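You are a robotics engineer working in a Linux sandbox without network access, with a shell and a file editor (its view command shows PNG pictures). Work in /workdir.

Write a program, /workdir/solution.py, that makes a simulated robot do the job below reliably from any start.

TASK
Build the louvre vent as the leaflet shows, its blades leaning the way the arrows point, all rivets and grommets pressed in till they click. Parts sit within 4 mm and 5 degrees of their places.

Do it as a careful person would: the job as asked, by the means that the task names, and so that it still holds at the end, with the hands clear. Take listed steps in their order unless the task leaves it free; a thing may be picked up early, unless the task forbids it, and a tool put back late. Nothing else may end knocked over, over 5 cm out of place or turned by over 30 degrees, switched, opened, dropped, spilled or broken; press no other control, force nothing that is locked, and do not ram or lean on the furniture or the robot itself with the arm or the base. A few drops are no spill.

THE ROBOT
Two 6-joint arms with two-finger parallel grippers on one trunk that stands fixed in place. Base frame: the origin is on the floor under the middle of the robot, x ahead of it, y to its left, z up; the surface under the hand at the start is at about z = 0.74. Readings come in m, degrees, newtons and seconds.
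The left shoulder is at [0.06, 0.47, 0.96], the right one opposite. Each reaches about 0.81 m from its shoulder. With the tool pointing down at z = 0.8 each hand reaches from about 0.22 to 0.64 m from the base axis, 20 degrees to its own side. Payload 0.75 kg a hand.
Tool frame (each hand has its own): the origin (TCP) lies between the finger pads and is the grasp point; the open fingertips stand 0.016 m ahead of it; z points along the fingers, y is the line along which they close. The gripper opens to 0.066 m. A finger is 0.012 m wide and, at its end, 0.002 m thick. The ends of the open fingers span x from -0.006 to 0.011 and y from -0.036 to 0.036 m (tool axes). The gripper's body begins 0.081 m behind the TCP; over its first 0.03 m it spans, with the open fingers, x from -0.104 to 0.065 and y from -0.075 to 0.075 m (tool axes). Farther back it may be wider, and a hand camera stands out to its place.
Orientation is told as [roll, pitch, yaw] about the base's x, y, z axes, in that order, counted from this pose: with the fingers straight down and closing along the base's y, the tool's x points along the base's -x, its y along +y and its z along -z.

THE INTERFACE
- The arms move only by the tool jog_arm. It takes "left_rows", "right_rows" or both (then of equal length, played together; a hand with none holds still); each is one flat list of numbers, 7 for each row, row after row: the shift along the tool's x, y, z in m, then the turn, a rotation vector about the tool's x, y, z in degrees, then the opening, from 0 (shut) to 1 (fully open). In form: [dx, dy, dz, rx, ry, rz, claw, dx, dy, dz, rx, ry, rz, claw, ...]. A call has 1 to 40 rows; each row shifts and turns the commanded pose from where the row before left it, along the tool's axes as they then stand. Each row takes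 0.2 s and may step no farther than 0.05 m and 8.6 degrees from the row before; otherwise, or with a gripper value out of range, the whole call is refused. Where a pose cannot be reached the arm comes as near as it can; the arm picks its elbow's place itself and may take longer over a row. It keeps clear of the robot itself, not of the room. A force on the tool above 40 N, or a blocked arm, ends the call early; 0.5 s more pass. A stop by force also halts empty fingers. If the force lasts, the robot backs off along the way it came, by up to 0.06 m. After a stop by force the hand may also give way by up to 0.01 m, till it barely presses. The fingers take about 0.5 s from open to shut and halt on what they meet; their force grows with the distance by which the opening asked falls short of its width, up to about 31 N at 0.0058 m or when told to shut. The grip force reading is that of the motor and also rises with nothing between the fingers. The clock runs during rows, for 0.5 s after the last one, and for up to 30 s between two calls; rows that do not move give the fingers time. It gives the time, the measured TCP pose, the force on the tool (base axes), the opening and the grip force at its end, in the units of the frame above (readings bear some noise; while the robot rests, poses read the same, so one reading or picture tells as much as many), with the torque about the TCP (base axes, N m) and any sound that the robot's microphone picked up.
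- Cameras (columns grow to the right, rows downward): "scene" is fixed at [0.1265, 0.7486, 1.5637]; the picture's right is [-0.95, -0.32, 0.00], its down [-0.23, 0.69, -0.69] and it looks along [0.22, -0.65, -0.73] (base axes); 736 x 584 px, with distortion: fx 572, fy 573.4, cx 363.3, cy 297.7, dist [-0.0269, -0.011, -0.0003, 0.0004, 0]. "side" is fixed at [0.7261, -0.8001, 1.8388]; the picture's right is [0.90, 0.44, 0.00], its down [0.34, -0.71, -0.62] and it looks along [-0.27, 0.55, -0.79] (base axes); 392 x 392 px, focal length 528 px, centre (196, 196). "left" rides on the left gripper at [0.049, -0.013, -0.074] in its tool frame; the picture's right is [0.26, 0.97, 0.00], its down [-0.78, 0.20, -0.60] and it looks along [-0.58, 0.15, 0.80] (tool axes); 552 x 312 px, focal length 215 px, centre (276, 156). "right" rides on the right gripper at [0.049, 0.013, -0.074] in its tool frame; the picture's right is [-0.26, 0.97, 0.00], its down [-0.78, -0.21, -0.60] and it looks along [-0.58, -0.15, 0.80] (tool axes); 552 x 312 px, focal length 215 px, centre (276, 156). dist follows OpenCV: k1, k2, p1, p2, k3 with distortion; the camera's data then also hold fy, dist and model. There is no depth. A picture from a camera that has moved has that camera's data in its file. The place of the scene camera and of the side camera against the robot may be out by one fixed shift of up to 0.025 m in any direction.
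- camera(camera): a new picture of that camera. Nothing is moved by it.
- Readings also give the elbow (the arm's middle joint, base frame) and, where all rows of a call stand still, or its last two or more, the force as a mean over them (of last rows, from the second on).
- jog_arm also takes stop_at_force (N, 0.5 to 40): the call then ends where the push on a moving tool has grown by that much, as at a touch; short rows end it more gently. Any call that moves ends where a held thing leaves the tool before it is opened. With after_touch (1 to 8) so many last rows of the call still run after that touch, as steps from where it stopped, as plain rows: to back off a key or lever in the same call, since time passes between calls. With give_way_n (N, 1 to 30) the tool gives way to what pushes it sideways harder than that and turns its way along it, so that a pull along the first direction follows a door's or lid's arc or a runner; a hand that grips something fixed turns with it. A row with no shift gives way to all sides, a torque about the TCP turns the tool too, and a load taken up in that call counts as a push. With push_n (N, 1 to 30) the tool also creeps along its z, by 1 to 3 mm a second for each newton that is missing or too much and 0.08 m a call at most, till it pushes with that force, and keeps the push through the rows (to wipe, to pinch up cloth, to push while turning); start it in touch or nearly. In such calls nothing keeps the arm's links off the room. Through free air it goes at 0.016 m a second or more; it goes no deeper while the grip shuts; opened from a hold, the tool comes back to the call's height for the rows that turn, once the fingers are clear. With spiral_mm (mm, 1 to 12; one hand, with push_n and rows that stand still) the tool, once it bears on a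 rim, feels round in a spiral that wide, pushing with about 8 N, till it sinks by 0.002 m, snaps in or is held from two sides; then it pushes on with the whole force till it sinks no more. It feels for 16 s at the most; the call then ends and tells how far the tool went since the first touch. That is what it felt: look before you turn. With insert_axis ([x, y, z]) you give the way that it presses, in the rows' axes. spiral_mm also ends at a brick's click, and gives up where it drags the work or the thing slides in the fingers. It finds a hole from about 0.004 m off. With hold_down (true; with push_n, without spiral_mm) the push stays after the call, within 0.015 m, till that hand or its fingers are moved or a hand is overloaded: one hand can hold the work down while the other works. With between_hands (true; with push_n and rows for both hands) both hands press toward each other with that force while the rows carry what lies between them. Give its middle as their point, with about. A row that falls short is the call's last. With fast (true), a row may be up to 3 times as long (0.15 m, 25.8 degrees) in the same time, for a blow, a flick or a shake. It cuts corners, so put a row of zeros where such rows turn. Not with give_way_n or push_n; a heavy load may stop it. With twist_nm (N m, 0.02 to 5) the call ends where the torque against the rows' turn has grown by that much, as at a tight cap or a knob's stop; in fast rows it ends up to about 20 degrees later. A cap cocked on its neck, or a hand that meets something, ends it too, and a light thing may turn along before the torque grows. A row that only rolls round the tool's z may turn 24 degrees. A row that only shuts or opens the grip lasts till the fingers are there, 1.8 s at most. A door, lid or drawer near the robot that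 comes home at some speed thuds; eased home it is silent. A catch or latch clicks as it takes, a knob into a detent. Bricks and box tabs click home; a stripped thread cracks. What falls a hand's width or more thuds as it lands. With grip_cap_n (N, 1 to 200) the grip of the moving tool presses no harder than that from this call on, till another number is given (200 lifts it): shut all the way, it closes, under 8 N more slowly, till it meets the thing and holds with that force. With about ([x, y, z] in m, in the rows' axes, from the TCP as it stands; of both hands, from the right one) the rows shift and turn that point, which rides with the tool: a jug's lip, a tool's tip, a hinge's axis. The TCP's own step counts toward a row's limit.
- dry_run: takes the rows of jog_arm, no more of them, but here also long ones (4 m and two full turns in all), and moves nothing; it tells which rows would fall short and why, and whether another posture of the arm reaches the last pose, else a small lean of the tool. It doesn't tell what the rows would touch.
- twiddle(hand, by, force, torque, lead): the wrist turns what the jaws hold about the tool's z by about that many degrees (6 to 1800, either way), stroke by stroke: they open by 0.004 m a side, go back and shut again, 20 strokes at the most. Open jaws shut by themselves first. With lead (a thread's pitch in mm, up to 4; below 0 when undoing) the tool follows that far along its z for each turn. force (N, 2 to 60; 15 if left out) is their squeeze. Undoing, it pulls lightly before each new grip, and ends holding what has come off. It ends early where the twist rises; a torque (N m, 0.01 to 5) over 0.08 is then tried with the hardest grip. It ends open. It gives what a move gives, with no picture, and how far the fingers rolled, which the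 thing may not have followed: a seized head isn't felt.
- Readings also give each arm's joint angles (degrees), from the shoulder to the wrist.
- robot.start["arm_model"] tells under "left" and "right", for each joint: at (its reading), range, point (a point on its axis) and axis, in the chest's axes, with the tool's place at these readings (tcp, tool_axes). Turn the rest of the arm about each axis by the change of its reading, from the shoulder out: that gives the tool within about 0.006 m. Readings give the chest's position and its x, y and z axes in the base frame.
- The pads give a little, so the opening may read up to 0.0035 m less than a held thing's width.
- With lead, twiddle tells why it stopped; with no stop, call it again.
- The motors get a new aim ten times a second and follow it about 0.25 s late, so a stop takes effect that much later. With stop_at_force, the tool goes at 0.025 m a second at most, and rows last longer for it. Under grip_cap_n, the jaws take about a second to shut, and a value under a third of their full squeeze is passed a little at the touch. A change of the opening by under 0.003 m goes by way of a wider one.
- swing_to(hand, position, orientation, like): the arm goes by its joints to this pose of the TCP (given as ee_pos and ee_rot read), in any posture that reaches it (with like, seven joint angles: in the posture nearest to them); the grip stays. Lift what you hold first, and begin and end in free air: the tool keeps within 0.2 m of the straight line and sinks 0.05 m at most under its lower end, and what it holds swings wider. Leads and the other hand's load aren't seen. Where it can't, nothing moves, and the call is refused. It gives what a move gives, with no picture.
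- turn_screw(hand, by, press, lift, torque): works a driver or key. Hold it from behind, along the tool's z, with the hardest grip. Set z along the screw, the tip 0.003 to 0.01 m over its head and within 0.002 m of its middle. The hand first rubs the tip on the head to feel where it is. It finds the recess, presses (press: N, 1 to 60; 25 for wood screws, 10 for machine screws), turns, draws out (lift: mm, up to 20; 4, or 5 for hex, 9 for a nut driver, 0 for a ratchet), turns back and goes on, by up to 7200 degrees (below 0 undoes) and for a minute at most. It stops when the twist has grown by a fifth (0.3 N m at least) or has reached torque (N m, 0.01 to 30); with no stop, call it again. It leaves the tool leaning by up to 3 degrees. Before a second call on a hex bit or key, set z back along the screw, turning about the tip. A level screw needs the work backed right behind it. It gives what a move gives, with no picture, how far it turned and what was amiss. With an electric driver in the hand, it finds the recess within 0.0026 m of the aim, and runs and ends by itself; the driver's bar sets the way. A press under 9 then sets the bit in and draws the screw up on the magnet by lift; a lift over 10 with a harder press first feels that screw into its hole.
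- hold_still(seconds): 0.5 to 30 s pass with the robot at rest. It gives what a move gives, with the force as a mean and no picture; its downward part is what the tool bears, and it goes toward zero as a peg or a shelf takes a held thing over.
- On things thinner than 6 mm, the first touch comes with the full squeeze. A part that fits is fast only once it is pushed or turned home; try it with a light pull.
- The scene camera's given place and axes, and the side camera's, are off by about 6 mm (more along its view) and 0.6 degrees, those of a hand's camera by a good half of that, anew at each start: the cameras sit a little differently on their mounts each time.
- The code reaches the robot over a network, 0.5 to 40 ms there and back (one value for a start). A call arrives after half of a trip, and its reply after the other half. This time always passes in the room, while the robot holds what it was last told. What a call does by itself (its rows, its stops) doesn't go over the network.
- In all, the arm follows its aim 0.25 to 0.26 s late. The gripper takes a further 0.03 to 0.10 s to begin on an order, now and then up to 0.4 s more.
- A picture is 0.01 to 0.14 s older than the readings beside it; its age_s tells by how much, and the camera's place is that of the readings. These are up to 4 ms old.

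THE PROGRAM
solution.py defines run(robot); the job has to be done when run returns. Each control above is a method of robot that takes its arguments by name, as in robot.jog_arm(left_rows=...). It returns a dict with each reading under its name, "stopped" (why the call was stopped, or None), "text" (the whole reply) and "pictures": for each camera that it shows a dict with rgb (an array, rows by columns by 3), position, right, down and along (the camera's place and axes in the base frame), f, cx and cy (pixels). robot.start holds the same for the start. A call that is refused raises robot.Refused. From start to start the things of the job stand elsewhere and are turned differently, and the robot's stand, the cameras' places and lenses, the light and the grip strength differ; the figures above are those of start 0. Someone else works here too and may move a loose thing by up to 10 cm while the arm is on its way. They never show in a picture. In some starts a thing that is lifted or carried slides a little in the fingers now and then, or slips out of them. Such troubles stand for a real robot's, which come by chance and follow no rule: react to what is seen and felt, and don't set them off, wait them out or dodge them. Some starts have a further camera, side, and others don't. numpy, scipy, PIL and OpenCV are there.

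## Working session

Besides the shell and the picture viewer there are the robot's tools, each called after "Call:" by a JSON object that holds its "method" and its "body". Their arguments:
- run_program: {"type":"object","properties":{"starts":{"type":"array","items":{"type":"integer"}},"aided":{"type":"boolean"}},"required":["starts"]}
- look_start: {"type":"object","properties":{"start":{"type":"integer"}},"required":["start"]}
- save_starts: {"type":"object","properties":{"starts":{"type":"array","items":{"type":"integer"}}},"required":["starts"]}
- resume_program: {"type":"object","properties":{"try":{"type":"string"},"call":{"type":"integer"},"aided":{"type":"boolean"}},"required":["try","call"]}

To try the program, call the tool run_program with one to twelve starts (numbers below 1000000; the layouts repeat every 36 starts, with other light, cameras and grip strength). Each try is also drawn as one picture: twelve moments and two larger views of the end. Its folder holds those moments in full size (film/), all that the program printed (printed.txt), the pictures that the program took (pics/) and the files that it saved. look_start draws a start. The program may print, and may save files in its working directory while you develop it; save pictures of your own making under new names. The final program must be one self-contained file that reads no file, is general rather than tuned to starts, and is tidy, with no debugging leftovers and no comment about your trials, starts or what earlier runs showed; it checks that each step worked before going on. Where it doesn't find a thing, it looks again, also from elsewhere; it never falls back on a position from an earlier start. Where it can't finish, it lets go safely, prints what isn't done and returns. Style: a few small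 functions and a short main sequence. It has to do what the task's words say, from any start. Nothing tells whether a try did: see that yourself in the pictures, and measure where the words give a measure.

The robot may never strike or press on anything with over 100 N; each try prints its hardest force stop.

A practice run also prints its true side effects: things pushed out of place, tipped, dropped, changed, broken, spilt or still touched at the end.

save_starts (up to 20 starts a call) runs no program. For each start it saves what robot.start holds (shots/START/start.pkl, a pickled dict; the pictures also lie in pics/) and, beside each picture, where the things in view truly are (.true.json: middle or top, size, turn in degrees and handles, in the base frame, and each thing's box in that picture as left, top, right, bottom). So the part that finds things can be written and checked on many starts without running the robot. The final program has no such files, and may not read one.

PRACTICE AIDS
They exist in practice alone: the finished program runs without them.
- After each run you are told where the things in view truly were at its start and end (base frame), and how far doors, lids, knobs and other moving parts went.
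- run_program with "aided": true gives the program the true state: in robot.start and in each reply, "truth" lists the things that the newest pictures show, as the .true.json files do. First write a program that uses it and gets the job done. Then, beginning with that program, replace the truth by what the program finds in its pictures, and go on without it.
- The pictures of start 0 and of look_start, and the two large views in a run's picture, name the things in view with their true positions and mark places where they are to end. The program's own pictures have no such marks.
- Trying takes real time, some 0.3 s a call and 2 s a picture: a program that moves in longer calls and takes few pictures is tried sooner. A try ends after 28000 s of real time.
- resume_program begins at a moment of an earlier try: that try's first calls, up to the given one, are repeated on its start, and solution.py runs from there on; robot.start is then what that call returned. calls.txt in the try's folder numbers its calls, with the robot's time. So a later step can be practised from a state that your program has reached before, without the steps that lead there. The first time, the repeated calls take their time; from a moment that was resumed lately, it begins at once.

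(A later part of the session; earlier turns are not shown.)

```bash
cd /workdir; cat src/a_geom.py src/c_match.py src/d_kin.py
```

```text
import itertools
from collections import namedtuple

import cv2
import numpy as np
from scipy.spatial.transform import Rotation

MM = 1e-3
DEG = np.pi / 180
X, Y, Z = np.eye(3)
SIGNS = list(itertools.product((-1, 1), repeat=2))


# ---------------------------------------------------------------- poses

def unit(v):
    return np.asarray(v, float) / np.linalg.norm(v)


def turn(vector):
    return Rotation.from_rotvec(vector).as_matrix()


def pose(place=(0, 0, 0), axes=np.eye(3)):
    T = np.eye(4)
    T[:3, :3], T[:3, 3] = axes, place
    return T


def shift(x=0.0, y=0.0, z=0.0):
    return pose((x, y, z))


def spin(axis, degrees):
    return pose(axes=turn(np.asarray(axis) * degrees * DEG))


def inv(T):
    return pose(-T[:3, :3].T @ T[:3, 3], T[:3, :3].T)


def carry(T, points):
    return np.asarray(points) @ T[:3, :3].T + T[:3, 3]


def nudge(twist):
    """The pose made of a shift and a rotation vector."""
    return pose(twist[:3], turn(twist[3:]))


def gap(A, B):
    """The shift and rotation vector that lead from pose A to pose B, in A's axes."""
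    D = inv(A) @ B
    return np.r_[D[:3, 3], Rotation.from_matrix(D[:3, :3]).as_rotvec()]


def adjoint(T):
    """Takes a small twist from the frame T into the frame that T is given in."""
    R = T[:3, :3]
    return np.block([[R, np.cross(T[:3, 3], R.T).T], [np.zeros((3, 3)), R]])


def moved_doubt(T, doubt):
    return adjoint(T) @ doubt @ adjoint(T).T


def doubt_of(mm, degrees):
    """A pose's covariance from its spreads along and about the axes."""
    return np.diag(np.r_[np.ones(3) * mm * MM, np.ones(3) * degrees * DEG] ** 2)


def heading(v):
    return np.arctan2(v[1], v[0]) / DEG


def wrap(degrees, period=360):
    return (degrees + period / 2) % period - period / 2


# ---------------------------------------------------------------- matching outlines to pictures

FOCAL, CENTRE, SIZE = 215.3, np.array([275.5, 155.5]), (552, 312)


def project(points):
    return FOCAL * points[..., :2] / np.maximum(points[..., 2:], 1e-3) + CENTRE


class Shape:
    """A rigid thing: the short straight pieces of its edges, and boxes that hide what is behind them."""

    def __init__(self):
        self.edges, self.boxes = np.zeros((0, 2, 3)), np.zeros((0, 2, 3))

    def path(self, points, closed=False, piece=8):
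        points = np.array(points, float)
        for a, b in zip(points, np.roll(points, -1, 0) if closed else points[1:]):
            cuts = np.linspace(a, b, int(np.linalg.norm(b - a) / piece) + 2) * MM
            self.edges = np.r_[self.edges, np.stack([cuts[:-1], cuts[1:]], 1)]
        return self

    def rect(self, xs, ys, z):
        return self.path([(xs[i], ys[j], z) for i, j in ((0, 0), (0, 1), (1, 1), (1, 0))], closed=True)

    def ring(self, x, y, z, radius):
        angles = np.arange(10) * np.pi / 5
        return self.path([(x + 1.04 * radius * np.cos(a), y + 1.04 * radius * np.sin(a), z) for a in angles], closed=True)

    def solid(self, xs, ys, zs):
        self.boxes = np.r_[self.boxes, [np.sort([xs, ys, zs]).T * MM]]
        return self

    def block(self, xs, ys, zs):
        for x, y in itertools.product(xs, ys):
            self.path([(x, y, zs[0]), (x, y, zs[1])])
        return self.rect(xs, ys, zs[0]).rect(xs, ys, zs[1]).solid(xs, ys, zs)

    def seen_from(self, eye):
        return self

    def surface(self):
        """Points along the edges of the shape's boxes."""
        shares = [share for share in itertools.product(np.linspace(0, 1, 5), repeat=3) if np.isin(share, (0, 1)).sum() > 1]
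        return np.concatenate([low + np.array(shares) * (high - low) for low, high in self.boxes])

    def distance(self, points):
        """How far the nearest of these points lies from the shape's boxes."""
        outside = np.maximum(self.boxes[:, 0] - points[:, None], points[:, None] - self.boxes[:, 1])
        return (np.linalg.norm(np.maximum(outside, 0), axis=2) + np.minimum(outside.max(2), 0)).min()

    def hides(self, T, points):
        """Which camera-frame points lie behind this shape at the camera-frame pose T."""
        if not len(self.boxes) or not len(points):
            return np.zeros(len(points), bool)
        eye = inv(T)[:3, 3]
        rays = (carry(inv(T), points) - eye + 1e-12)[:, None]
        a, b = (self.boxes[:, 0] + 1e-4 - eye) / rays, (self.boxes[:, 1] - 1e-4 - eye) / rays
        enter, leave = np.minimum(a, b).max(2), np.maximum(a, b).min(2)
        return ((enter < leave) & (leave > 0) & (enter < 0.992)).any(1)


class Probes:
    """Edge evidence in a picture, sampled across each visible piece of a shape."""

    def __init__(self, image, blocked, shape, T, others, reach):
        ends = carry(T, shape.edges)
        middle = ends.mean(1)
        pixel, along = project(middle), np.diff(project(ends), axis=1)[:, 0]
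        length = np.linalg.norm(along, axis=1)
        keep = np.flatnonzero((ends[..., 2].min(1) > 0.015) & (length > 1.5) & (pixel > 1).all(1) & (pixel < np.subtract(SIZE, 2)).all(1))
        keep = keep[~blocked[tuple(pixel[keep].round().astype(int).T[::-1])]]
        for other, place in [(shape, T), *others]:
            keep = keep[~other.hides(place, middle[keep])]
        self.index, self.reach, self.count = keep, reach, len(keep)
        if not self.count:
            return
        self.pixel, middle, along, length = pixel[keep], middle[keep], along[keep], length[keep]
        self.normal = along[:, ::-1] * [1, -1] / length[:, None]
        self.weight = np.minimum(1, length / 10)
        slope = FOCAL / middle[:, 2:] * np.c_[self.normal, -(self.normal * middle[:, :2]).sum(1) / middle[:, 2]] @ T[:3, :3]
        self.jacobian = np.c_[slope, np.cross(shape.edges[keep].mean(1), slope)]
        self.evidence = self.sample(image, blocked, along)

    def sample(self, image, blocked, along):
        """Log odds of an edge at each half pixel across each piece."""
        across = np.arange(-2 * self.reach - 1, 2 * self.reach + 2) / 2
        grid = (self.pixel[:, None, None] + np.linspace(-0.4, 0.4, 5)[:, None, None] * along[:, None, None]
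                + across[:, None] * self.normal[:, None, None]).astype(np.float32).reshape(-1, len(across), 2)
        strips = cv2.remap(image, grid, None, cv2.INTER_CUBIC, borderMode=cv2.BORDER_REPLICATE).reshape(self.count, 5, -1, 3).mean(1)
        unseen = cv2.remap(blocked.view(np.uint8), grid[2::5], None, cv2.INTER_NEAREST, borderValue=1)[:, 1:-1] > 0
        strength = np.linalg.norm(strips[:, 2:] - strips[:, :-2], axis=2)
        nearby = cv2.dilate(strength, np.ones((1, 5)))
        odds = np.minimum(strength / 0.03, 6) ** 1.5 * (strength / (nearby + 1e-6)) ** 4
        return np.where(unseen, 0, np.log((0.3 + odds) / (0.6 + cv2.blur(odds, (41, 1), borderType=cv2.BORDER_REFLECT))))

    def score(self, twists, table):
        spot = np.clip(2 * (twists @ self.jacobian.T + self.reach) + 0.5, 0, 4 * self.reach).astype(int)
        return table[np.arange(self.count), spot] @ self.weight

    def search(self, start, doubt, random):
        """The twist, within its doubt, that lays most pieces on edges: a swarm that narrows step by step."""
        root, stiffness = np.linalg.cholesky(doubt), np.linalg.inv(doubt)
        sight = (self.jacobian.T * self.weight) @ self.jacobian / self.weight.sum()
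        swarm, blur = start + random.standard_normal((2500, 6)) @ root.T, self.reach / 5
        while True:
            width = 2 * int(blur) + 1
            table = cv2.GaussianBlur(cv2.dilate(self.evidence, np.ones((1, width))), (0, 0), blur + 0.3, sigmaY=1e-3)
            merit = 0.3 * self.score(swarm, table) - 0.5 * ((swarm - start) @ stiffness * (swarm - start)).sum(1)
            best = swarm[np.argsort(-merit)[:50]]
            if blur < 0.5:
                return best[0]
            step = np.linalg.cholesky(np.linalg.inv(4 * stiffness + 3 * sight / blur ** 2))
            swarm, blur = np.r_[best, np.repeat(best, 14, 0) + random.standard_normal((700, 6)) @ step.T], blur * 0.72

    def nearest_edges(self):
        """For each piece, the offset of the edge next to it and how far to trust it."""
        across = np.arange(-2 * self.reach, 2 * self.reach + 1) / 2
        belief = np.exp(self.evidence - 0.5 * (across / 1.0) ** 2) * (self.evidence > 0)
        peak = across[belief.argmax(1)]
        belief = belief * (np.abs(across - peak[:, None]) < 1.1)
        total = belief.sum(1)
        return belief @ across / (total + 1e-9), self.weight * total / (total + 2)


def match(image, blocked, shape, prior, doubt, others=()):
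    """Fits a shape's camera-frame pose. Gives the pose, its doubt and the share of edges that were found."""
    T, left, random = prior, doubt + doubt_of(0.01, 0.01), np.random.default_rng(0)
    doubt = left
    for round_ in range(5):
        probes = Probes(image, blocked, shape, T, others, 4)
        if probes.count < 8:
            return prior, doubt, 0.0
        if round_ < 2:
            spread = np.sqrt(np.percentile((probes.jacobian @ left * probes.jacobian).sum(1), 70))
            probes = Probes(image, blocked, shape, T, others, int(np.clip(3 * spread + 2, 4, 45)))
            T, left = T @ nudge(probes.search(np.zeros(6), left, random)), left / 9 + doubt_of(0.2, 0.05)
            continue
        offset, trust = probes.nearest_edges()
        weighted, stiffness = probes.jacobian.T * trust, np.linalg.inv(doubt)
        left = np.linalg.inv(stiffness + weighted @ probes.jacobian)
        T = T @ nudge(left @ (weighted @ offset + stiffness @ gap(T, prior)))
    return T, left, trust.sum() / (probes.weight.sum() + 3)


def edge_image(rgb):
    """Log brightness and two colour ratios, in which edges weigh alike under any light."""
    red, green, blue = np.log(cv2.GaussianBlur(rgb.astype(np.float32), (0, 0), 0.6) + 14).transpose(2, 0, 1)
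    return np.dstack([(red + green + blue) / 3, 1.4 * (red - blue), 1.4 * (green - (red + blue) / 2)])


def sweep(image, blocked, shape, poses):
    """Scores many camera-frame poses by how well the shape's edges run along those of the picture."""
    slope = cv2.Sobel(image, -1, 1, 0) + 1j * cv2.Sobel(image, -1, 0, 1)
    field = np.where(blocked, 0, (slope ** 2).sum(2) / ((np.abs(slope) ** 2).sum(2) + 0.3 ** 2))
    field = np.pad(cv2.GaussianBlur(field.real, (0, 0), 2) + 1j * cv2.GaussianBlur(field.imag, (0, 0), 2), 1)
    edges, scores = shape.edges[::len(shape.edges) // 150 + 1].astype(np.float32), []
    for batch in np.array_split(poses.astype(np.float32), len(poses) // 2000 + 1):
        ends = project((edges.reshape(-1, 3) @ batch[:, :3, :3].transpose(0, 2, 1) + batch[:, None, :3, 3]).reshape(len(batch), -1, 2, 3))
        column, row = np.clip(ends.mean(2) + 1.5, 0, np.add(SIZE, 1)).astype(int).transpose(2, 0, 1)
        along = (ends[:, :, 1] - ends[:, :, 0]) @ [1, -1j] + 1e-9
        scores.append(-(field[row, column] * (along / np.abs(along)) ** 2).real.mean(1))
    return np.concatenate(scores)


# ---------------------------------------------------------------- the arm's geometry

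SHOULDERS = {"left": np.array([0.06, 0.47, 0.96]), "right": np.array([0.06, -0.47, 0.96])}
UPPER, FORE, HAND, BEND = 0.30585, 0.3, 0.2, 11.227 * DEG
DOWN = np.diag([-1.0, 1.0, -1.0])
LOWEST, HIGHEST = np.array([[-100, -70, 22, -110, 14, -170], [100, 66, 160, 110, 120, 170]]) * DEG
FRICTION = np.array([0.13, 1.0, 0.4, 0.12, 0.22, 0.25]) * DEG
STIFFNESS = np.array([145, 350, 330, 70, 300, 40])
SAG_PER_LEVER = np.array([0, 2.6, 1.4, 8, 2, 0]) * DEG
MOUNTS = {"left": nudge(np.r_[np.array([48.63, -12.87, -73.52]) * MM, np.array([-31.18, -23.98, 72.41]) * DEG]),
          "right": nudge(np.r_[np.array([48.58, 12.83, -74.2]) * MM, np.array([-25.67, -33.38, 100.76]) * DEG])}
FULL_OPENING, FINGERTIP = 66.2 * MM, np.array([3.7, 0, 15]) * MM


def chain(hand, q):
    """The tool's pose at the joint angles q, and how it moves (in its own axes) with each joint."""
    side = 1 if hand == "right" else -1
    T, joints = pose(SHOULDERS[hand]), []
    for axis, angle, length in zip((side * Z, Y, Y, side * Z, Y, side * Z), q + [0, BEND, -BEND, 0, 0, 0], (0, UPPER, FORE, 0, HAND, 0)):
        joints.append((T[:3, 3], T[:3, :3] @ axis))
        T = T @ pose(axes=turn(axis * angle)) @ shift(z=length)
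    places, axes = np.array(joints).transpose(1, 0, 2)
    return T, np.c_[np.cross(axes, T[:3, 3] - places) @ T[:3, :3], axes @ T[:3, :3]].T


def joints_for(hand, T):
    """The elbow-up joint angles for a tool pose; the arm is straight if the pose is too far."""
    side = 1 if hand == "right" else -1
    wrist = carry(T, -HAND * Z) - SHOULDERS[hand]
    elbow = np.arccos(np.clip((wrist @ wrist - UPPER ** 2 - FORE ** 2) / (2 * UPPER * FORE), -1, 1))
    waist = np.arctan2(wrist[1], wrist[0])
    shoulder = np.arctan2(np.hypot(*wrist[:2]), wrist[2]) - np.arctan2(FORE * np.sin(elbow), UPPER + FORE * np.cos(elbow))
    W = (turn(waist * Z) @ turn((shoulder + elbow) * Y)).T @ T[:3, :3]
    roll, pitch, twist = np.arctan2(W[1, 2], W[0, 2]), np.arccos(np.clip(W[2, 2], -1, 1)), np.arctan2(W[2, 1], -W[2, 0])
    return np.array([side * waist, shoulder - BEND, elbow + BEND, side * roll, pitch, side * twist])


def hand_pose(place, yaw=0, lean=0, toward=0):
    """Fingers down and turned by yaw, then leaning by so many degrees so that they point to the heading toward."""
    across = np.array([np.sin(toward * DEG), -np.cos(toward * DEG), 0])
    return pose(place, turn(across * lean * DEG) @ turn(Z * yaw * DEG) @ DOWN)


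def sag(hand, q):
    """How far the arm's weight draws each joint from its command."""
    T, jacobian = chain(hand, q)
    return -SAG_PER_LEVER * (jacobian.T @ np.r_[T[2, :3], np.cross([-0.01, 0, -0.11], T[2, :3])])


def finger_corners(opening, side):
    """One finger's cross sections, from the tip to its root."""
    sections = ((15, -1.2, 8.6, 0, 2), (0, -6.5, 11.5, 1.5, 10), (-20, -14, 16, 3.6, 20.5),
                (-42, -21.7, 20.5, 5.8, 32), (-52, -24, 30, 7, 38), (-62, -25, 30, 7, 38))
    return np.array([[(x * MM, side * (opening / 2 + y * MM), z * MM) for x in section[:2] for y in section[2:]] for z, *section in sections])


def hand_points(opening):
    """Points on the fingers, the gripper's body and its cameras."""
    body = [(x, y, z) for xs, ys, zs in (((-20, 20), range(-75, 76, 25), (-65, -85)), ((45, 65), (-25, 0, 25), (-64, -85)),
                                         ((-104, -80, -55), (-25, 0, 25), (-85, -125))) for x in xs for y in ys for z in zs]
    fingers = np.array([finger_corners(opening, side) for side in (-1, 1)])
    between = [fingers[:, :-1] + np.diff(fingers, axis=1) * share for share in np.arange(4) / 4]
    return np.r_[np.reshape(between, (-1, 3)), np.array(body) * MM]


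def finger_outline(opening):
    """The edges of both fingers, as the hand's camera sees them when they are open."""
    outline = Shape()
    for side in (-1, 1):
        for line in (((-17.4, 4.5, -30), (-1.2, 0, 15), (8.6, 0, 15)), ((8.6, 1.9, 15), (15.8, 16.9, -20)),
                     ((-7.7, 4.5, -30), (2, 2.1, -2.1), (8, 4.5, -30))):
            outline.path([(x, side * (opening / MM / 2 + y), z) for x, y, z in line], piece=4)
    return outline


def finger_mask(mount, opening):
    mask = np.zeros(SIZE[::-1], np.uint8)
    for side in (-1, 1):
        pixels = project(carry(inv(mount), finger_corners(opening, side)))
        for pair in zip(pixels, pixels[1:]):
            cv2.fillConvexPoly(mask, cv2.convexHull(np.concatenate(pair).round().astype(np.int32)), 1)
    return cv2.dilate(mask, np.ones((5, 5), np.uint8)) > 0
```

```bash
cd /workdir; cat src/e_shapes.py src/f_belief.py
```

```text
# ---------------------------------------------------------------- the kit's shapes (mm; x away from the robot, z up from each foot)

TABLE, PLATE, SLOT_LEAN = -12, 13.3, 36


def at(x, y, z):
    return shift(x * MM, y * MM, z * MM)


def robot_shape():
    """The robot's platform with the arms' feet, in the base frame."""
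    robot = Shape().solid((-200, 190), (-650, 650), (760, 835))
    for s in (-1, 1):
        robot.solid((-40, 150), (s * 380, s * 560), (835, 1000))
    return robot


def hand_shape():
    """A nearly shut hand with its cameras and its wrist, in the tool's frame."""
    hand = Shape().solid((-8, 12), (-15, 15), (15, -5)).solid((-16, 17), (-27, 27), (-5, -25)).solid((-25, 30), (-46, 46), (-25, -63))
    hand.solid((-20, 20), (-75, 75), (-63, -85)).solid((20, 65), (-25, 25), (-63, -85))
    return hand.solid((-104, -20), (-25, 25), (-85, -125)).solid((-35, 35), (-40, 40), (-85, -235))


def table_shape():
    """The table, the leaflet that leans on it and room for whatever else lies there, round the board's first place."""
    table = Shape().solid((-270, 500), (-900, 900), (-50, TABLE))
    for step in range(8):
        table.solid((168 + 23 * step, 450), (-310, 150), (TABLE, 30 + 40 * step))
    return table.solid((200, 450), (-900, 900), (TABLE, 50)).solid((-270, 500), (-900, -415), (TABLE, 40))


def board_shape():
    board = Shape().block((-245.2, 123.3), (-399, 398), (TABLE, 0))
    board.block((-225.2, -130), (166.5, 381), (0, PLATE))
    for k in range(4):
        board.ring(-150, 189.5 + 55 * k, PLATE, 3.1)
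    for s in (-1, 1):
        board.block((-230, -135), (s * 47.6, s * 61.8), (0, 14)).block((-235, -50), (-285 + s * 62.7, -285 + s * 76.9), (0, 14))
    for s, t in SIGNS:
        board.path([(s * x, t * y, 5.8) for x, y in ((64, 140.1), (64, 151.8), (98.1, 151.8), (98.1, 114.6), (86.5, 114.6))])
        board.solid((s * 64, s * 98.1), (t * 140.1, t * 151.8), (0, 5.8)).solid((s * 86.5, s * 98.1), (t * 114.6, t * 151.8), (0, 5.8))
    return board


def housing_shape():
    """With its arrows pointing to -x."""
    housing = Shape().rect((-103.5, 103.5), (-95.5, 95.5), 60).rect((-82, 82), (-92.6, 92.6), 60).rect((-69, 69), (-78.5, 78.5), 4)
    for s in (-1, 1):
        housing.solid((s * 82, s * 85.3), (-95.5, 95.5), (0, 60)).solid((-85, 85), (s * 92.6, s * 95.5), (0, 60))
        housing.solid((s * 82, s * 103.5), (-95.5, 95.5), (57, 60)).solid((-85.5, 85.5), (s * 92.6, s * 139), (0, 8))
        housing.solid((s * 69, s * 82), (-92.6, 92.6), (0, 4)).solid((-82, 82), (s * 78.5, s * 92.6), (0, 4))
        housing.rect((-85.5, 85.5), (s * 95.5, s * 139), 8).rect((-25.2, 25.2), (s * 106.2, s * 130.8), 8)
        arrow = ((21.5, 0), (2, 9.3), (2, 3.2), (-21.3, 3.2), (-21.3, -3.2), (2, -3.2), (2, -9.3))
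        housing.path([(-x, s * 118.5 + y, 8) for x, y in arrow], closed=True)
        housing.path([(s * 85.3, -95.5, 0), (s * 85.3, 95.5, 0)])
    for s, t in SIGNS:
        housing.ring(s * 55, t * 122.3, 8, 4.3).ring(s * 94, t * 62.2, 60, 3).path([(s * 85.3, t * 95.5, 8), (s * 85.3, t * 95.5, 57)])
    return housing


def comb_shape():
    """Lengthwise along y, with the tops of its slots leaning to -y."""
    outline, slope = [(-77.5, 0), (-80.5, 3), (-80.5, 46)], np.tan(SLOT_LEAN * DEG)
    for y in -71.8 + 24 * np.arange(6):
        outline += [(y, 46), (y + 28 * slope, 18), (y + 28 * slope + 4.1, 18), (y + 6, 43.4), (y + 6, 46)]
    outline += [(80.5, 46), (80.5, 3), (77.5, 0)]
    comb = Shape().solid((-5.3, 5.3), (-80.5, 80.5), (0, 46))
    for x in (-5.3, 5.3):
        comb.path([(x, y, z) for y, z in outline], closed=True)
    for y in [y for y, z in outline if z == 46]:
        comb.path([(-5.3, y, 46), (5.3, y, 46)])
    return comb


def blade_shape():
    """Lengthwise along y, standing on the edge that has the ears."""
    blade = Shape().solid((-1.3, 1.3), (-90, 90), (0, 30)).solid((-1.3, 1.3), (-72, 72), (0, 46))
    for x in (-1.3, 1.3):
        blade.path([(x, y, z) for y, z in ((-90, 0), (-90, 30), (-72, 30), (-72, 46), (72, 46), (72, 30), (90, 30), (90, 0))], closed=True)
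    return blade


def screen_shape():
    screen = Shape().rect((-76.5, 76.5), (-90.2, 90.2), 3).solid((-76.5, 76.5), (-90.2, 90.2), (0, 3))
    for s in (-1, 1):
        screen.rect((-66, 66), (s * 6.6, s * 79.5), 3)
    return screen.block((-19.5, 19.5), (-5.6, 5.6), (3, 17.5))


def frame_shape():
    frame = Shape().rect((-105.7, 105.7), (-98.2, 98.2), 12).rect((-78, 78), (-74, 74), 12).block((80, 84), (-40, 40), (12, 36))
    for s in (-1, 1):
        frame.solid((s * 78, s * 105.7), (-98.2, 98.2), (9, 12)).solid((-105.7, 105.7), (s * 74, s * 98.2), (9, 12))
        frame.solid((-105.7, 105.7), (s * 96, s * 98.2), (0, 12))
    for s, t in SIGNS:
        frame.ring(s * 94, t * 62.2, 12, 3.2)
    return frame


class Pin(Shape):
    """A round head with a bevelled top on a tapered stem; its origin lies under the head."""

    def __init__(self, radius, height, bevel, stem_radius, stem, bore=0):
        super().__init__()
        self.radius, self.height, self.stem, self.bore = radius, height, stem, bore
        self.profiles = (((radius, 0), (radius, height - bevel[1]), (radius - bevel[0], height)),
                         ((stem_radius - 0.8, -stem), (stem_radius, 1.5 - stem), (stem_radius, 0)))
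        for r, zs in ((radius, (0, height)), (stem_radius, (-stem, 0))):
            self.solid((-0.85 * r, 0.85 * r), (-0.85 * r, 0.85 * r), zs)

    def seen_from(self, eye):
        """The rims and flanks that show from this place."""
        outline, facing, away, up = Shape(), np.arctan2(eye[1], eye[0]), np.hypot(*eye[:2]) / MM, eye[2] / MM
        for profile in self.profiles:
            flanks = [np.arccos(np.clip((r + (R - r) / (H - h) * (up - h)) / away, -1, 1)) for (r, h), (R, H) in zip(profile, profile[1:])]
            halves = [np.pi * (up < profile[0][1]), *flanks, np.pi * (up > profile[-1][1])]
            for (r, z), half in zip(profile, np.maximum(halves[:-1], halves[1:])):
                angles = facing + np.linspace(-half, half, int(half * np.sqrt(r)) + 3)
                outline.path(np.c_[1.02 * r * np.cos(angles), 1.02 * r * np.sin(angles), z + 0 * angles])
            for ends, half, side in [(profile[k:k + 2], flanks[k], side) for k in (0, 1) for side in (-1, 1) if 0 < flanks[k] < np.pi]:
                outline.path([(r * np.cos(facing + side * half), r * np.sin(facing + side * half), z) for r, z in ends], piece=4)
        if self.bore and up > self.height:
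            outline.ring(0, 0, self.height, self.bore)
        middles = outline.edges.mean(1)
        rays = middles[:, None] + np.linspace(0.5, 25, 30)[:, None] * MM * unit(eye)
        inside = (np.hypot(rays[..., 0], rays[..., 1]) < self.radius * MM) & (np.abs(rays[..., 2] / MM - self.height / 2) < self.height / 2)
        on_stem = (middles[:, 2] < 1e-6) & (np.hypot(*middles.T[:2]) < 0.7 * self.radius * MM)
        outline.edges = outline.edges[~(inside.any(1) & on_stem)]
        return outline


# ---------------------------------------------------------------- what is known, and how surely

SEEN, FOUND = 0.47, 0.55
HAND_SHAPE = hand_shape()


class Belief:
    """A Kalman filter over unknowns of six numbers each: poses, and the errors of joint readings."""

    def __init__(self):
        self.guesses, self.doubt = [], np.zeros((0, 0))

    def linearise(self, function):
        T, slopes = function(), np.zeros((6, len(self.doubt)))
        for guess in self.guesses:
            value = guess.value
            guess.bump(np.arange(1, 7) * 1e-4)
            matters = np.abs(function() - T).max() > 1e-9
            for k in range(6 * matters):
                guess.value = value
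                guess.bump(np.eye(6)[k] * 1e-5)
                slopes[:, guess.slot.start + k] = gap(T, function()) / 1e-5
            guess.value = value
        return T, slopes

    def update(self, slopes, before, change, after):
        """Takes in that a pose with these slopes moved by change, and its doubt from before to after."""
        gain = self.doubt @ slopes.T @ np.linalg.inv(before)
        self.doubt = self.doubt - gain @ (before - after) @ gain.T
        self.doubt = (self.doubt + self.doubt.T) / 2
        for guess in self.guesses:
            guess.bump(gain[guess.slot] @ change)


class Guess:
    def __init__(self, belief, value, doubt):
        self.belief, self.slot = belief, slice(len(belief.doubt), len(belief.doubt) + 6)
        belief.guesses.append(self)
        belief.doubt = np.pad(belief.doubt, (0, 6))
        self.reset(value, doubt)

    def reset(self, value, doubt):
        self.value = value
        self.fade(0, doubt)

    def fade(self, keep, doubt):
        self.belief.doubt[self.slot] *= keep
        self.belief.doubt[:, self.slot] *= keep
        self.belief.doubt[self.slot, self.slot] += doubt

    def bump(self, change):
        self.value = self.value + change if self.value.ndim == 1 else self.value @ nudge(change)


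class Thing:
    """Something with a shape. Its place is told in the frame of what carries it: another thing, a hand or the room."""

    def __init__(self, cell, name, shape, carrier, place, doubt):
        self.name, self.shape, self.carrier, self.place = name, shape, carrier, Guess(cell.belief, place, doubt)
        cell.things.append(self)

    def pose(self):
        return self.carrier.pose() @ self.place.value if self.carrier else self.place.value

    def hand_over(self, carrier, doubt, place=None):
        self.place.reset(inv(carrier.pose()) @ self.pose() if place is None else place, doubt)
        self.carrier = carrier

    def loosen(self, mm, degrees, about=np.eye(4)):
        self.place.fade(1, moved_doubt(about, doubt_of(mm, degrees)))


class View:
    """One picture from a hand's camera."""

    def __init__(self, arm):
        picture = arm.cell.robot.camera(camera=arm.hand)["pictures"][arm.hand]
        axes = Rotation.from_matrix(np.array([picture[key] for key in ("right", "down", "along")]).T).as_matrix()
        arm.note(pose(picture["position"], axes) @ inv(MOUNTS[arm.hand]))
        self.arm, self.cell, self.image = arm, arm.cell, edge_image(picture["rgb"])
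        self.blocked = finger_mask(arm.mount.value, arm.opening)

    def place_of(self, thing):
        return inv(self.arm.eye()) @ thing.pose()

    def others(self, thing):
        things = [other for other in self.cell.things if other is not thing and len(other.shape.edges)]
        return [(other.shape, self.place_of(other)) for other in things] + [(HAND_SHAPE, inv(self.arm.eye()) @ self.arm.other().pose())]

    def odds(self, thing, turned):
        """Log odds of the picture's edges if the thing were turned so."""
        probes = Probes(self.image, self.blocked, thing.shape, self.place_of(thing) @ turned, self.others(thing), 4)
        return probes.weight @ probes.evidence[:, 6:11].max(1) if probes.count else 0

    def match(self, shape, prior, doubt, others=()):
        return match(self.image, self.blocked, shape.seen_from(inv(prior)[:3, 3]), prior, doubt, others)

    def fit(self, shape, function, others=()):
        """Matches a shape that is expected at the camera-frame pose function(), and learns from it if it is there."""
        belief = self.cell.belief
        prior, slopes = belief.linearise(function)
        before = slopes @ belief.doubt @ slopes.T + doubt_of(0.2, 0.1)
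        T, after, quality = self.match(shape, prior, before, others)
        if quality > SEEN:
            belief.update(slopes, before, gap(prior, T), after)
        return quality

    def sees(self, thing):
        return self.fit(thing.shape, lambda: self.place_of(thing), self.others(thing)) > SEEN

    def locate(self):
        """Learns where the camera is from all the landmarks at once."""
        board, whole = self.cell.board, Shape()
        whole.edges = np.concatenate([carry(inv(board.pose()) @ thing.pose(), thing.shape.edges) for thing in self.cell.landmarks])
        return self.fit(whole, lambda: self.place_of(board), self.others(None)) > SEEN

    def best_of(self, shape, poses, doubt, others=()):
        """The quality and the fitted pose of the best of some poses in the room."""
        fits = [self.match(shape, inv(self.arm.eye()) @ T, doubt, others) for T in poses]
        return max(((quality, self.arm.eye() @ T) for T, _, quality in fits), key=lambda fit: fit[0], default=(0, None))

    def likeliest(self, shape, poses, count):
        """A few unlike ones out of very many poses in the room."""
        order, chosen = np.argsort(-sweep(self.image, self.blocked, shape, inv(self.arm.eye()) @ poses)), []
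        while len(order) and len(chosen) < count:
            chosen.append(poses[order[0]])
            order = order[np.abs(poses[order] - chosen[-1])[:, :3].reshape(-1, 12) @ np.tile([0.05, 0.05, 0.05, 1], 3) > 0.02]
        return chosen

    def blobs(self, tint, least):
        """Points just over the board's plane where something small has more of this tint than what is round it, strongest first."""
        xs, ys = np.meshgrid(np.arange(-0.3, 0.25, 0.002), np.arange(-0.44, 0.6, 0.002))
        points = carry(self.cell.board.pose(), np.dstack([xs, ys, np.full_like(xs, 0.008)]))
        pixels = project(carry(inv(self.arm.eye()), points)).astype(np.float32)
        tone = cv2.remap(self.image @ np.float32(tint), pixels, None, cv2.INTER_LINEAR, borderMode=cv2.BORDER_REPLICATE)
        tone, unseen = cv2.GaussianBlur(tone, (0, 0), 1.7), cv2.remap(self.blocked.view(np.uint8), pixels, None, cv2.INTER_NEAREST, borderValue=1)
        around = np.sort([np.roll(tone, (round(10 * np.sin(a)), round(10 * np.cos(a))), (0, 1)) for a in np.arange(10) * np.pi / 5], 0)
        score = np.where(unseen | (tone < least), 0, tone - around[-3])
        peaks = (score > 0.55) & (score == cv2.dilate(score, np.ones((13, 13))))
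        return points[peaks][np.argsort(-(score + tone)[peaks])]


def flat_places(middle, reach, yaws, step=0.006):
    """A grid of poses round the pose middle, shifted and turned in the level plane."""
    shifts = [shift(x, y) for x in np.arange(-reach[0], reach[0] + 1e-6, step) for y in np.arange(-reach[1], reach[1] + 1e-6, step)]
    turned = [pose(middle[:3, 3], turn(Z * yaw * DEG) @ middle[:3, :3]) for yaw in yaws]
    return (np.array(shifts)[:, None] @ np.array(turned)).reshape(-1, 4, 4)
```

```bash
cd /workdir; cat src/g_arm.py src/h_cell.py src/i_find.py
```

```text
# ---------------------------------------------------------------- moving an arm

class Trouble(Exception):
    """A step did not go as it should."""


def raised(T, mm):
    return shift(z=mm * MM) @ T


class Arm:
    def __init__(self, cell, hand):
        self.cell, self.hand, self.side = cell, hand, 1 if hand == "left" else -1
        self.claw, self.q, self.aim, self.held, self.view, self.parked = 1.0, None, None, None, None, False
        self.bias, self.friction = np.zeros(6), FRICTION
        self.offsets = Guess(cell.belief, np.zeros(6), np.diag((np.array([1.2, 0.6, 0.8, 3, 1.5, 1.8]) * DEG) ** 2))
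        self.flex = Guess(cell.belief, np.zeros(6), doubt_of(0.8, 0.2))
        self.mount = Guess(cell.belief, MOUNTS[hand], doubt_of(3, 0.35))
        self.read(cell.robot.start)

    def other(self):
        return self.cell.arms[self.hand == "left"]

    def read(self, reply):
        axes = Rotation.from_euler("xyz", reply[self.hand + "_ee_rot"], degrees=True).as_matrix() @ DOWN
        self.note(pose(reply[self.hand + "_ee_pos"], axes))
        self.opening, self.force = reply[self.hand + "_opening"], np.array(reply[self.hand + "_wrist_force"])

    def note(self, T):
        """Takes a reading of the tool's pose. What was learnt of the arm's flex fades as its posture changes."""
        q = joints_for(self.hand, T)
        keep = 1 if self.q is None else np.exp(-np.abs(q - self.q) @ [2, 2, 1.5, 1, 1, 0.7])
        self.q, self.flex.value = q, self.flex.value * keep
        self.flex.fade(keep, (1 - keep ** 2) * doubt_of(0.7, 0.2) + (1 - keep) ** 3 * doubt_of(2.5, 0.5))

    def pose(self, q=None):
        """Where the tool truly is when the joints read q."""
        return chain(self.hand, (self.q if q is None else q) + self.offsets.value)[0] @ nudge(self.flex.value)

    def eye(self):
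        return self.pose() @ self.mount.value

    def joints(self, T):
        return joints_for(self.hand, T @ inv(nudge(self.flex.value))) - self.offsets.value

    def margin(self, T):
        """Degrees that the joints have to spare at this pose."""
        q = self.joints(T)
        return np.minimum(q - LOWEST, HIGHEST - q).min() / DEG

    def room(self, T, opening=None, ignore=()):
        """The gap in mm between the hand, with what it holds, and everything else."""
        points = hand_points(self.opening if opening is None else opening)
        if self.held and self.held not in ignore:
            points = np.r_[points, carry(self.held.place.value, self.held.shape.surface())]
        return self.cell.clearance(carry(T, points), ignore) / MM

    def command(self, q):
        return chain(self.hand, np.clip(q - sag(self.hand, q), LOWEST - 4 * DEG, HIGHEST + 3.7 * DEG))[0]

    def swing(self, q):
        """Goes to these joint readings through free air, and so makes the commanded pose known."""
        T = self.command(q)
        self.cell.take(self.cell.robot.swing_to(hand=self.hand, position=T[:3, 3].tolist(), like=np.insert(q / DEG, 2, 0).tolist(),
                                                orientation=Rotation.from_matrix(T[:3, :3] @ DOWN).as_euler("xyz", degrees=True).tolist()))
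        self.aim, self.adrift = T, False

    def send(self, aims):
        """Plays commanded poses, one a row."""
        rows = []
        for T in aims:
            step = gap(self.aim, T)
            for left in range(int(max(np.linalg.norm(step[:3]) / 0.047, np.linalg.norm(step[3:]) / DEG / 8.4)) + 1, 0, -1):
                step = gap(self.aim, T) / left
                rows.append([*step[:3], *step[3:] / DEG, self.claw])
                self.aim = self.aim @ nudge(step)
        for first in range(0, len(rows), 40):
            reply = self.cell.take(self.cell.robot.jog_arm(**{self.hand + "_rows": np.ravel(rows[first:first + 40]).tolist()}))
            if reply["stopped"] or "short by" in reply["text"]:
                self.aim, self.adrift = chain(self.hand, self.q)[0], True
                raise Trouble(f"the {self.hand} arm was stopped")

    def follow(self, path, push=None):
        """Runs through joint readings, leading each joint by its friction and by what the push (N) needs.

        Without a push the way is free, so the arm learns its friction from where it ends, and then rests."""
        T, jacobian = chain(self.hand, self.q)
        effort = 0 if push is None else jacobian[:3].T @ (push @ T[:3, :3]) / STIFFNESS
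        ways = np.clip((np.diff([self.q, *path], axis=0) + effort) / (0.05 * DEG), -1, 1)
        aims = [self.command(q + effort + self.bias + self.friction * way) for q, way in zip(path, ways)]
        self.send(aims + [aims[-1]] + (push is None) * [aims[-1], self.command(path[-1] + self.bias)])
        if push is None:
            miss = np.clip(path[-1] - self.q, -0.4 * DEG, 0.4 * DEG) * [0.25, 0.3, 0.25, 0.1, 0.2, 0.1]
            self.bias = np.clip(self.bias + miss, -0.7 * DEG, 0.7 * DEG)
            self.friction = np.clip(self.friction + miss * ways[-1], 0.5 * FRICTION, 1.5 * FRICTION)

    def line(self, start, end, speed):
        way = gap(start, end)
        count = int(max(np.linalg.norm(way[:3]), np.linalg.norm(way[3:]) / 4) / (0.2 * speed)) + 1
        return [np.clip(self.joints(start @ nudge(way * share)), LOWEST - 3 * DEG, HIGHEST + 2 * DEG) for share in np.arange(1, count + 1) / count]

    def glide(self, T, speed=0.06, push=None):
        self.follow(self.line(self.pose(), T, speed), push)

    def feel(self, way, force):
        """Has the robot feel round for a hole, and press on along the way with this force (N)."""
        reply = self.cell.take(self.cell.robot.jog_arm(**{self.hand + "_rows": [0] * 6 + [self.claw]}, push_n=force, spiral_mm=3,
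                                                       insert_axis=(way @ self.pose()[:3, :3]).tolist()))
        self.aim, self.adrift = self.command(self.q + self.bias), True

    def relax(self):
        self.send([self.command(self.q + self.bias)])

    def error(self, T):
        """How far the fingertips are from a pose, in mm; the height counts less."""
        way = carry(T, FINGERTIP) - carry(self.pose(), FINGERTIP)
        return max(np.linalg.norm(way * [1, 1, 0.6]), 0.07 * np.linalg.norm(gap(self.pose(), T)[3:])) / MM

    def settle(self, T, within, tries=6):
        """Corrects the pose in free air till it is within so many mm."""
        for attempt in range(tries):
            if self.error(T) < within * (1 + attempt / 8):
                break
            self.glide(T)

    def move(self, T):
        """Goes up, across and down to a pose, as low as is safe."""
        start = self.pose()
        for height in max(start[2, 3], T[2, 3]) + np.arange(0, 0.2, 0.02):
            ends = [shift(z=height - end[2, 3]) @ end for end in (start, T)]
            first, last = [np.clip(self.joints(end), LOWEST, HIGHEST) for end in ends]
            count = int(np.abs((last - first) / DEG / [3, 3, 5, 7, 7, 7.5]).max() * 1.2) + 1
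            across = [first + (last - first) * share for share in np.interp(np.arange(1, count + 1) / count, (0, 0.15, 0.85, 1), (0, 0.08, 0.92, 1))]
            if all(self.room(self.pose(q)) > 15 for q in across):
                break
        if self.adrift:
            self.glide(ends[0])
            self.swing(first)
        self.bias = self.bias * [0, 0.7, 0.3, 0, 0, 0]
        self.follow(self.line(self.pose(), ends[0], 0.1) + across + self.line(ends[1], T, 0.1))

    def park(self):
        if not self.parked:
            self.move(hand_pose((0.34, self.side * 0.42, 0.98), -self.side * 10, 10))
        self.parked = True

    def travel(self, T):
        self.other().park()
        self.parked = False
        self.move(T)

    def grip(self, width):
        self.claw = float(np.clip(width * MM / FULL_OPENING, 0, 1))
        self.send([self.aim] * 3)

    def look(self, *things):
        """Takes a picture and finds the camera's place by the fixed things. Tells whether these things are where they are thought to be."""
        self.view = View(self)
        self.view.locate()
        for landmark in self.cell.landmarks[2:]:
            landmark in things or self.view.sees(landmark)
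        return all([self.view.sees(thing) for thing in things])


# ---------------------------------------------------------------- the parts and the work place

Grasp = namedtuple("Grasp", "pose width cost")


def grasp_at(point, lean=0, yaw=0, beyond=0):
    """The tool's pose in a part's frame: its fingertips lie so far beyond the point, leaning about their closing line."""
    return hand_pose(np.array(point) * MM, yaw) @ spin(Y, -lean) @ pose(Z * beyond * MM - FINGERTIP)


def edge_grasps(width, spots, lowest, leans, yaw=0):
    """Grasps at spots (x, y, cost) that keep the fingertips' lower corner at the height lowest."""
    return [Grasp(grasp_at((x, y, lowest + 5 * abs(np.sin(lean * DEG))), lean, yaw), width, cost + abs(lean - 8) / 10)
            for x, y, cost in spots for lean in leans]


def pin_grasps(pin):
    """Grasps of a pin's head from above, from the side and from below, and of the whole pin by its ends."""
    for lean, sign in itertools.product((0, 10, 20, 30, 40, 50, 60, 70, 120, 130, 135, 140), (1, -1)):
        up = 2.6 + 5 * np.sin(lean * DEG) + 2.5 * abs(np.cos(lean * DEG))
        T = grasp_at((0, 0, up if lean < 90 else pin.height - up), sign * lean, beyond=2.5)
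        yield Grasp(T, 2 * pin.radius, abs(min(lean, 70) - 12) / 10 + (sign < 0))
    for sign in (1, -1):
        yield Grasp(at(0, 0, (pin.height - pin.stem) / 2) @ spin(X, sign * 90) @ grasp_at((0, 0, -4.5)), pin.height + pin.stem, 6)


class Kind:
    """What all parts of one sort share: shape, grasps, how many turns about z leave them alike and, for pins, their tint."""

    def __init__(self, name, shape, grasps, turns, tint=None):
        self.name, self.shape, self.grasps, self.tint = name, shape, sorted(grasps, key=lambda grasp: grasp.cost), tint
        self.is_pin = tint is not None
        self.turns = [spin(Z, 360 * k / turns) for k in range(turns)]


GROMMET_SHAPE, RIVET_SHAPE = Pin(8.8, 9.5, (0.75, 1.8), 4, 6.5, 3.4), Pin(7.2, 10, (0.8, 2.2), 2.8, 12)
BORDERS = [(x, y, -x / 24) for x in (-12, -36, -60) for y in (86, -86)]
GROMMET = Kind("grommet", GROMMET_SHAPE, pin_grasps(GROMMET_SHAPE), 24, ((-1, 0, 0), -4.4))
RIVET = Kind("rivet", RIVET_SHAPE, pin_grasps(RIVET_SHAPE), 24, ((0, -1, 0), 0.3))
SCREEN = Kind("screen", screen_shape(), edge_grasps(12, ((0, 0, 0), (-8, 0, 1)), 7, (0, 10, 15, 20)), 2)
COMB = Kind("comb", comb_shape(), edge_grasps(11, ((0, -7, 0), (0, -31, 2)), 39, (0, 10, 20, 30, 40), 90), 1)
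BLADE = Kind("blade", blade_shape(), edge_grasps(3, ((0, 0, 0), (0, -15, 0.3), (0, -30, 1)), 37, (0, 10, 20, 30), 90), 2)
FRAME = Kind("frame", frame_shape(), edge_grasps(24, BORDERS, 4, (0, 10, 20, 30, 40)) + edge_grasps(24, BORDERS, 4, (0, -15, -30), 180), 1)


class Part(Thing):
    def __init__(self, cell, kind, place, doubt):
        super().__init__(cell, kind.name, kind.shape, cell.board, place, doubt)
        self.kind = kind


class Seat:
    """A place for a part. It is entered over depth mm; the fingers let go early mm short of it; a snap seat is pressed."""

    def __init__(self, carrier, place, depth=0, early=0, snaps=False, cost=0):
        self.carrier, self.place, self.depth, self.early, self.snaps, self.cost = carrier, place, depth, early, snaps, cost

    def way(self):
        """The direction that leads out of the seat."""
        way = (self.carrier.pose() @ self.place)[:3, 2]
        return way if way[2] > 0.5 else Z

    def pose(self, out=0):
        return pose(self.way() * out * MM) @ self.carrier.pose() @ self.place


class Cell:
    def __init__(self, robot):
        self.robot, self.belief, self.things, self.snaps = robot, Belief(), [], 0
        self.arms = Arm(self, "left"), Arm(self, "right")
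        Thing(self, "robot", robot_shape(), None, np.eye(4), np.zeros((6, 6)))
        self.table = Thing(self, "table", table_shape(), None, shift(0.57, -0.02, 0.752), doubt_of([100, 100, 4], [0.1, 0.1, 5]))
        self.board = Thing(self, "board", board_shape(), self.table, np.eye(4), np.zeros((6, 6)))
        self.housing = Thing(self, "housing", housing_shape(), self.board, np.eye(4), doubt_of([0.6, 0.6, 0.1], [0.02, 0.02, 0.3]))
        self.landmarks = [self.housing, self.board]
        self.grommets = [Part(self, GROMMET, at(-205, 189.5 + 55 * k, PLATE - 0.5), doubt_of([0.8, 0.8, 0.5], 0.5)) for k in range(4)]
        self.screen = Part(self, SCREEN, at(42, -285.5, 0), doubt_of([3, 3, 0.2], [0.1, 0.1, 1]))
        self.combs = [Part(self, COMB, at(x, -0.5, 0), doubt_of([0.6, 2, 0.2], [0.1, 0.7, 0.3])) for x in (-155, -210)]
        self.blades = [Part(self, BLADE, at(-65 - 31 * k, -285.5, 0), doubt_of([0.6, 2, 0.2], [0.1, 1.5, 0.3])) for k in range(6)]
        self.frame = Part(self, FRAME, at(20, 300, -200), doubt_of(1, 1))
        self.rivets = [Part(self, RIVET, at(-180, 280, -200), doubt_of(1, 1)) for _ in range(4)]

    def clearance(self, points, ignore=()):
        things = [thing for thing in self.things if thing not in ignore and thing.carrier not in self.arms]
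        return min(thing.shape.distance(carry(inv(thing.pose()), points)) for thing in things)

    def jolt(self):
        """Allows for the little that fitting a part may have shifted the loose landmarks."""
        for thing in self.landmarks:
            thing.loosen([0.3, 0.3, 0.02], [0.01, 0.01, 0.1])

    def take(self, reply):
        for arm in self.arms:
            arm.read(reply)
        self.snaps += "snap" in reply["text"] or "click" in reply["text"]
        return reply


# ---------------------------------------------------------------- finding things

def viewpoints(arm, point, distance, slants, headings):
    """Poses of the hand from which its camera sees a point between the open fingers, at these slants and facing these ways."""
    camera = MOUNTS[arm.hand][:3, 3]
    spot = camera + distance * unit(FINGERTIP + 0.02 * Z - camera)
    return [hand_pose(point, toward, slant - 22, toward) @ pose(-spot * far) for far in (1, 1.3) for slant in slants for toward in headings]


def look_at(cell, point, distance, slant=7):
    """Brings the nearer hand's camera over a point, slanting by at least so many degrees, and takes a picture."""
    arm = min(cell.arms, key=lambda arm: np.linalg.norm(point - SHOULDERS[arm.hand]) - 0.03 * arm.side)
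    poses = viewpoints(arm, point, distance, range(slant, 75, 7), (0, heading(point - SHOULDERS[arm.hand])))
    arm.claw = 1.0
    arm.travel(max(poses, key=lambda T: min(arm.margin(T), arm.room(T, FULL_OPENING) - 15, 5)))
    arm.look()
    return arm.view


def watch(arm, point):
    """Brings a hand's camera to look in from its own side while the other hand works at a point."""
    def ease(T):
        apart = HAND_SHAPE.distance(carry(inv(arm.other().pose()) @ T, hand_points(FULL_OPENING))) / MM
        return min(arm.margin(T), arm.room(T, FULL_OPENING) - 25, apart - 50, 5)

    arm.claw, arm.parked = 1.0, False
    arm.move(max(viewpoints(arm, point, 0.28, (50, 57, 64, 43), -arm.side * np.array([70, 55, 85, 40])), key=ease))


def calibrate(arm):
    """Takes up a known pose and learns the camera's place on the hand from the fingers."""
    arm.swing(joints_for(arm.hand, hand_pose((0.36, arm.side * 0.17, 1.04), 0, 15)))
    view = View(arm)
    view.blocked[:] = False
    view.fit(finger_outline(arm.opening), lambda: inv(arm.mount.value))


def find_housing(cell):
    """Finds the housing, and with it the board, its racks and the table."""
    places = flat_places(cell.board.pose(), (0.15, 0.2), range(-12, 13, 4))
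    for (x, y), arm in itertools.product(((0.42, 0.1), (0.5, 0.15), (0.38, 0)), cell.arms):
        arm.travel(hand_pose((x, arm.side * y, 1.02), -arm.side * 20, 22, -arm.side * 40))
        view = View(arm)
        quality, T = view.best_of(cell.housing.shape, view.likeliest(cell.housing.shape, places, 6), doubt_of([10, 10, 8], 3))
        if quality > FOUND:
            cell.table.place.reset(pose((*T[:2, 3], 0.752), turn(Z * heading(T[:3, 0]) * DEG)), doubt_of([25, 25, 3], [0.1, 0.1, 4]))
            if view.locate():
                return
    raise Trouble("the housing was not found")


def orient(cell, thing, mark):
    """Tells which way round a thing lies that looks alike after half a turn, but for a mark at this place (mm) on it."""
    odds = 0
    for side, distance in ((1, 0.2), (-1, 0.2), (1, 0.15), (-1, 0.15)):
        view = look_at(cell, carry(thing.pose(), np.array(mark) * [side, side, 1] * MM), distance, 25)
        odds += view.sees(thing) * (view.odds(thing, np.eye(4)) - view.odds(thing, spin(Z, 180)))
        if abs(odds) > 8:
            break
    if odds < 0:
        thing.place.reset(thing.place.value @ spin(Z, 180), doubt_of([1, 1, 0.5], [0.2, 0.2, 0.4]))


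def rest_poses(cell, pin, eye, point):
    """How a pin may stand or lie on something, if its head is seen along the ray from the eye through the point."""
    half, board = pin.shape.height / 2, cell.board.pose()
    stances = [(np.eye(4), pin.shape.stem + half), (spin(X, 180), half)]
    stances += [(spin(Z, yaw) @ spin(Y, 90), pin.shape.radius) for yaw in range(0, 360, 20)]
    for level, (stance, height) in itertools.product((TABLE, 0, 8, PLATE), stances):
        head = eye + (point - eye) * (board[2, 3] + (level + height) * MM - eye[2]) / (point - eye)[2]
        foot = head - Z * height * MM
        if cell.clearance(np.array([foot - 2 * MM * Z]), [pin]) < 3 * MM and cell.clearance(np.array([foot + 4 * MM * Z]), [pin]) > 0:
            yield pose(head) @ stance @ at(0, 0, -half)


def level_doubt(T, mm, degrees):
    """The doubt of a part at the pose T, told along and about the room's axes."""
    return moved_doubt(pose(axes=T[:3, :3].T), doubt_of(mm, degrees))


def strays(view, pin):
    """Blobs of a pin's tint that no other pin accounts for."""
    eye = view.arm.eye()[:3, 3]
    known = [carry(other.pose(), Z * 5 * MM) - eye for other in view.cell.things if other.shape is pin.shape and other is not pin]
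    return [point for point in view.blobs(*pin.kind.tint)
            if all(np.linalg.norm(np.cross(unit(point - eye), other)) > 11 * MM or other[2] < -0.45 for other in known)]


def identify(cell, pin, point):
    """Has a close look at a blob, and takes it for the pin if it has its shape."""
    view = look_at(cell, point, 0.14, 25)
    near = [blob for blob in strays(view, pin) if np.linalg.norm(blob - point) < 0.03]
    if not near:
        return False
    point, others = min(near, key=lambda blob: np.linalg.norm(blob - point)), view.others(pin)
    fits = [view.best_of(pin.shape, [T], level_doubt(T, [2, 2, 0.5], [0.5, 0.5, 7]), others) for T in rest_poses(cell, pin, view.arm.eye()[:3, 3], point)]
    quality, T = max(fits, key=lambda fit: fit[0], default=(0, None))
    if quality > FOUND:
        ground = cell.board if cell.board.shape.distance(carry(inv(cell.board.pose()), [T[:3, 3] * [1, 1, 0] + Z * 0.747])) < 0 else cell.table
        pin.hand_over(ground, level_doubt(T, [2, 2, 0.5], [0.5, 0.5, 5]), inv(ground.pose()) @ T)
    return quality > FOUND and view.sees(pin)


def spot_flat(view, part, point):
    """Looks in one picture for a part that lies flat, turned any way, near a point."""
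    board = view.cell.board
    poses = view.likeliest(part.shape, flat_places(pose((*point[:2], board.pose()[2, 3])), (0.12, 0.12), range(0, 180, 4)), 3)
    doubt = doubt_of([5, 5, 3], [2, 2, 3])
    quality, T = view.best_of(part.shape, [T @ spin(Z, yaw) for T in poses for yaw in (0, 90, 180, 270)], doubt, view.others(part))
    if quality > FOUND:
        part.hand_over(board, doubt, inv(board.pose()) @ T)
    return quality > FOUND and view.sees(part)


def seek(cell, *parts):
    """Finds parts of one kind, looking first where they were expected and then all over the work place."""
    missing, first = list(parts), parts[0].pose()[:3, 3] * [1, 1, 0] + Z * cell.board.pose()[2, 3]
    points = carry(cell.board.pose(), [(x, y, 0) for x in (-0.21, -0.08, 0.08) for y in (-0.28, 0.05, 0.36)])
    for part in parts:
        part.hand_over(cell.board, doubt_of(1, 1), inv(cell.board.pose()) @ pose(first - 0.2 * Z))
    for point in [first, *sorted(points, key=lambda point: np.linalg.norm(point - first))]:
        view = look_at(cell, point, 0.36)
        if parts[0].kind.is_pin:
            for blob in strays(view, missing[0])[:6]:
                if missing and identify(cell, missing[0], blob):
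                    missing.pop(0)
        elif spot_flat(view, missing[0], point):
            missing.pop(0)
        if not missing:
            return
    raise Trouble(f"a {parts[0].name} was not found")
```

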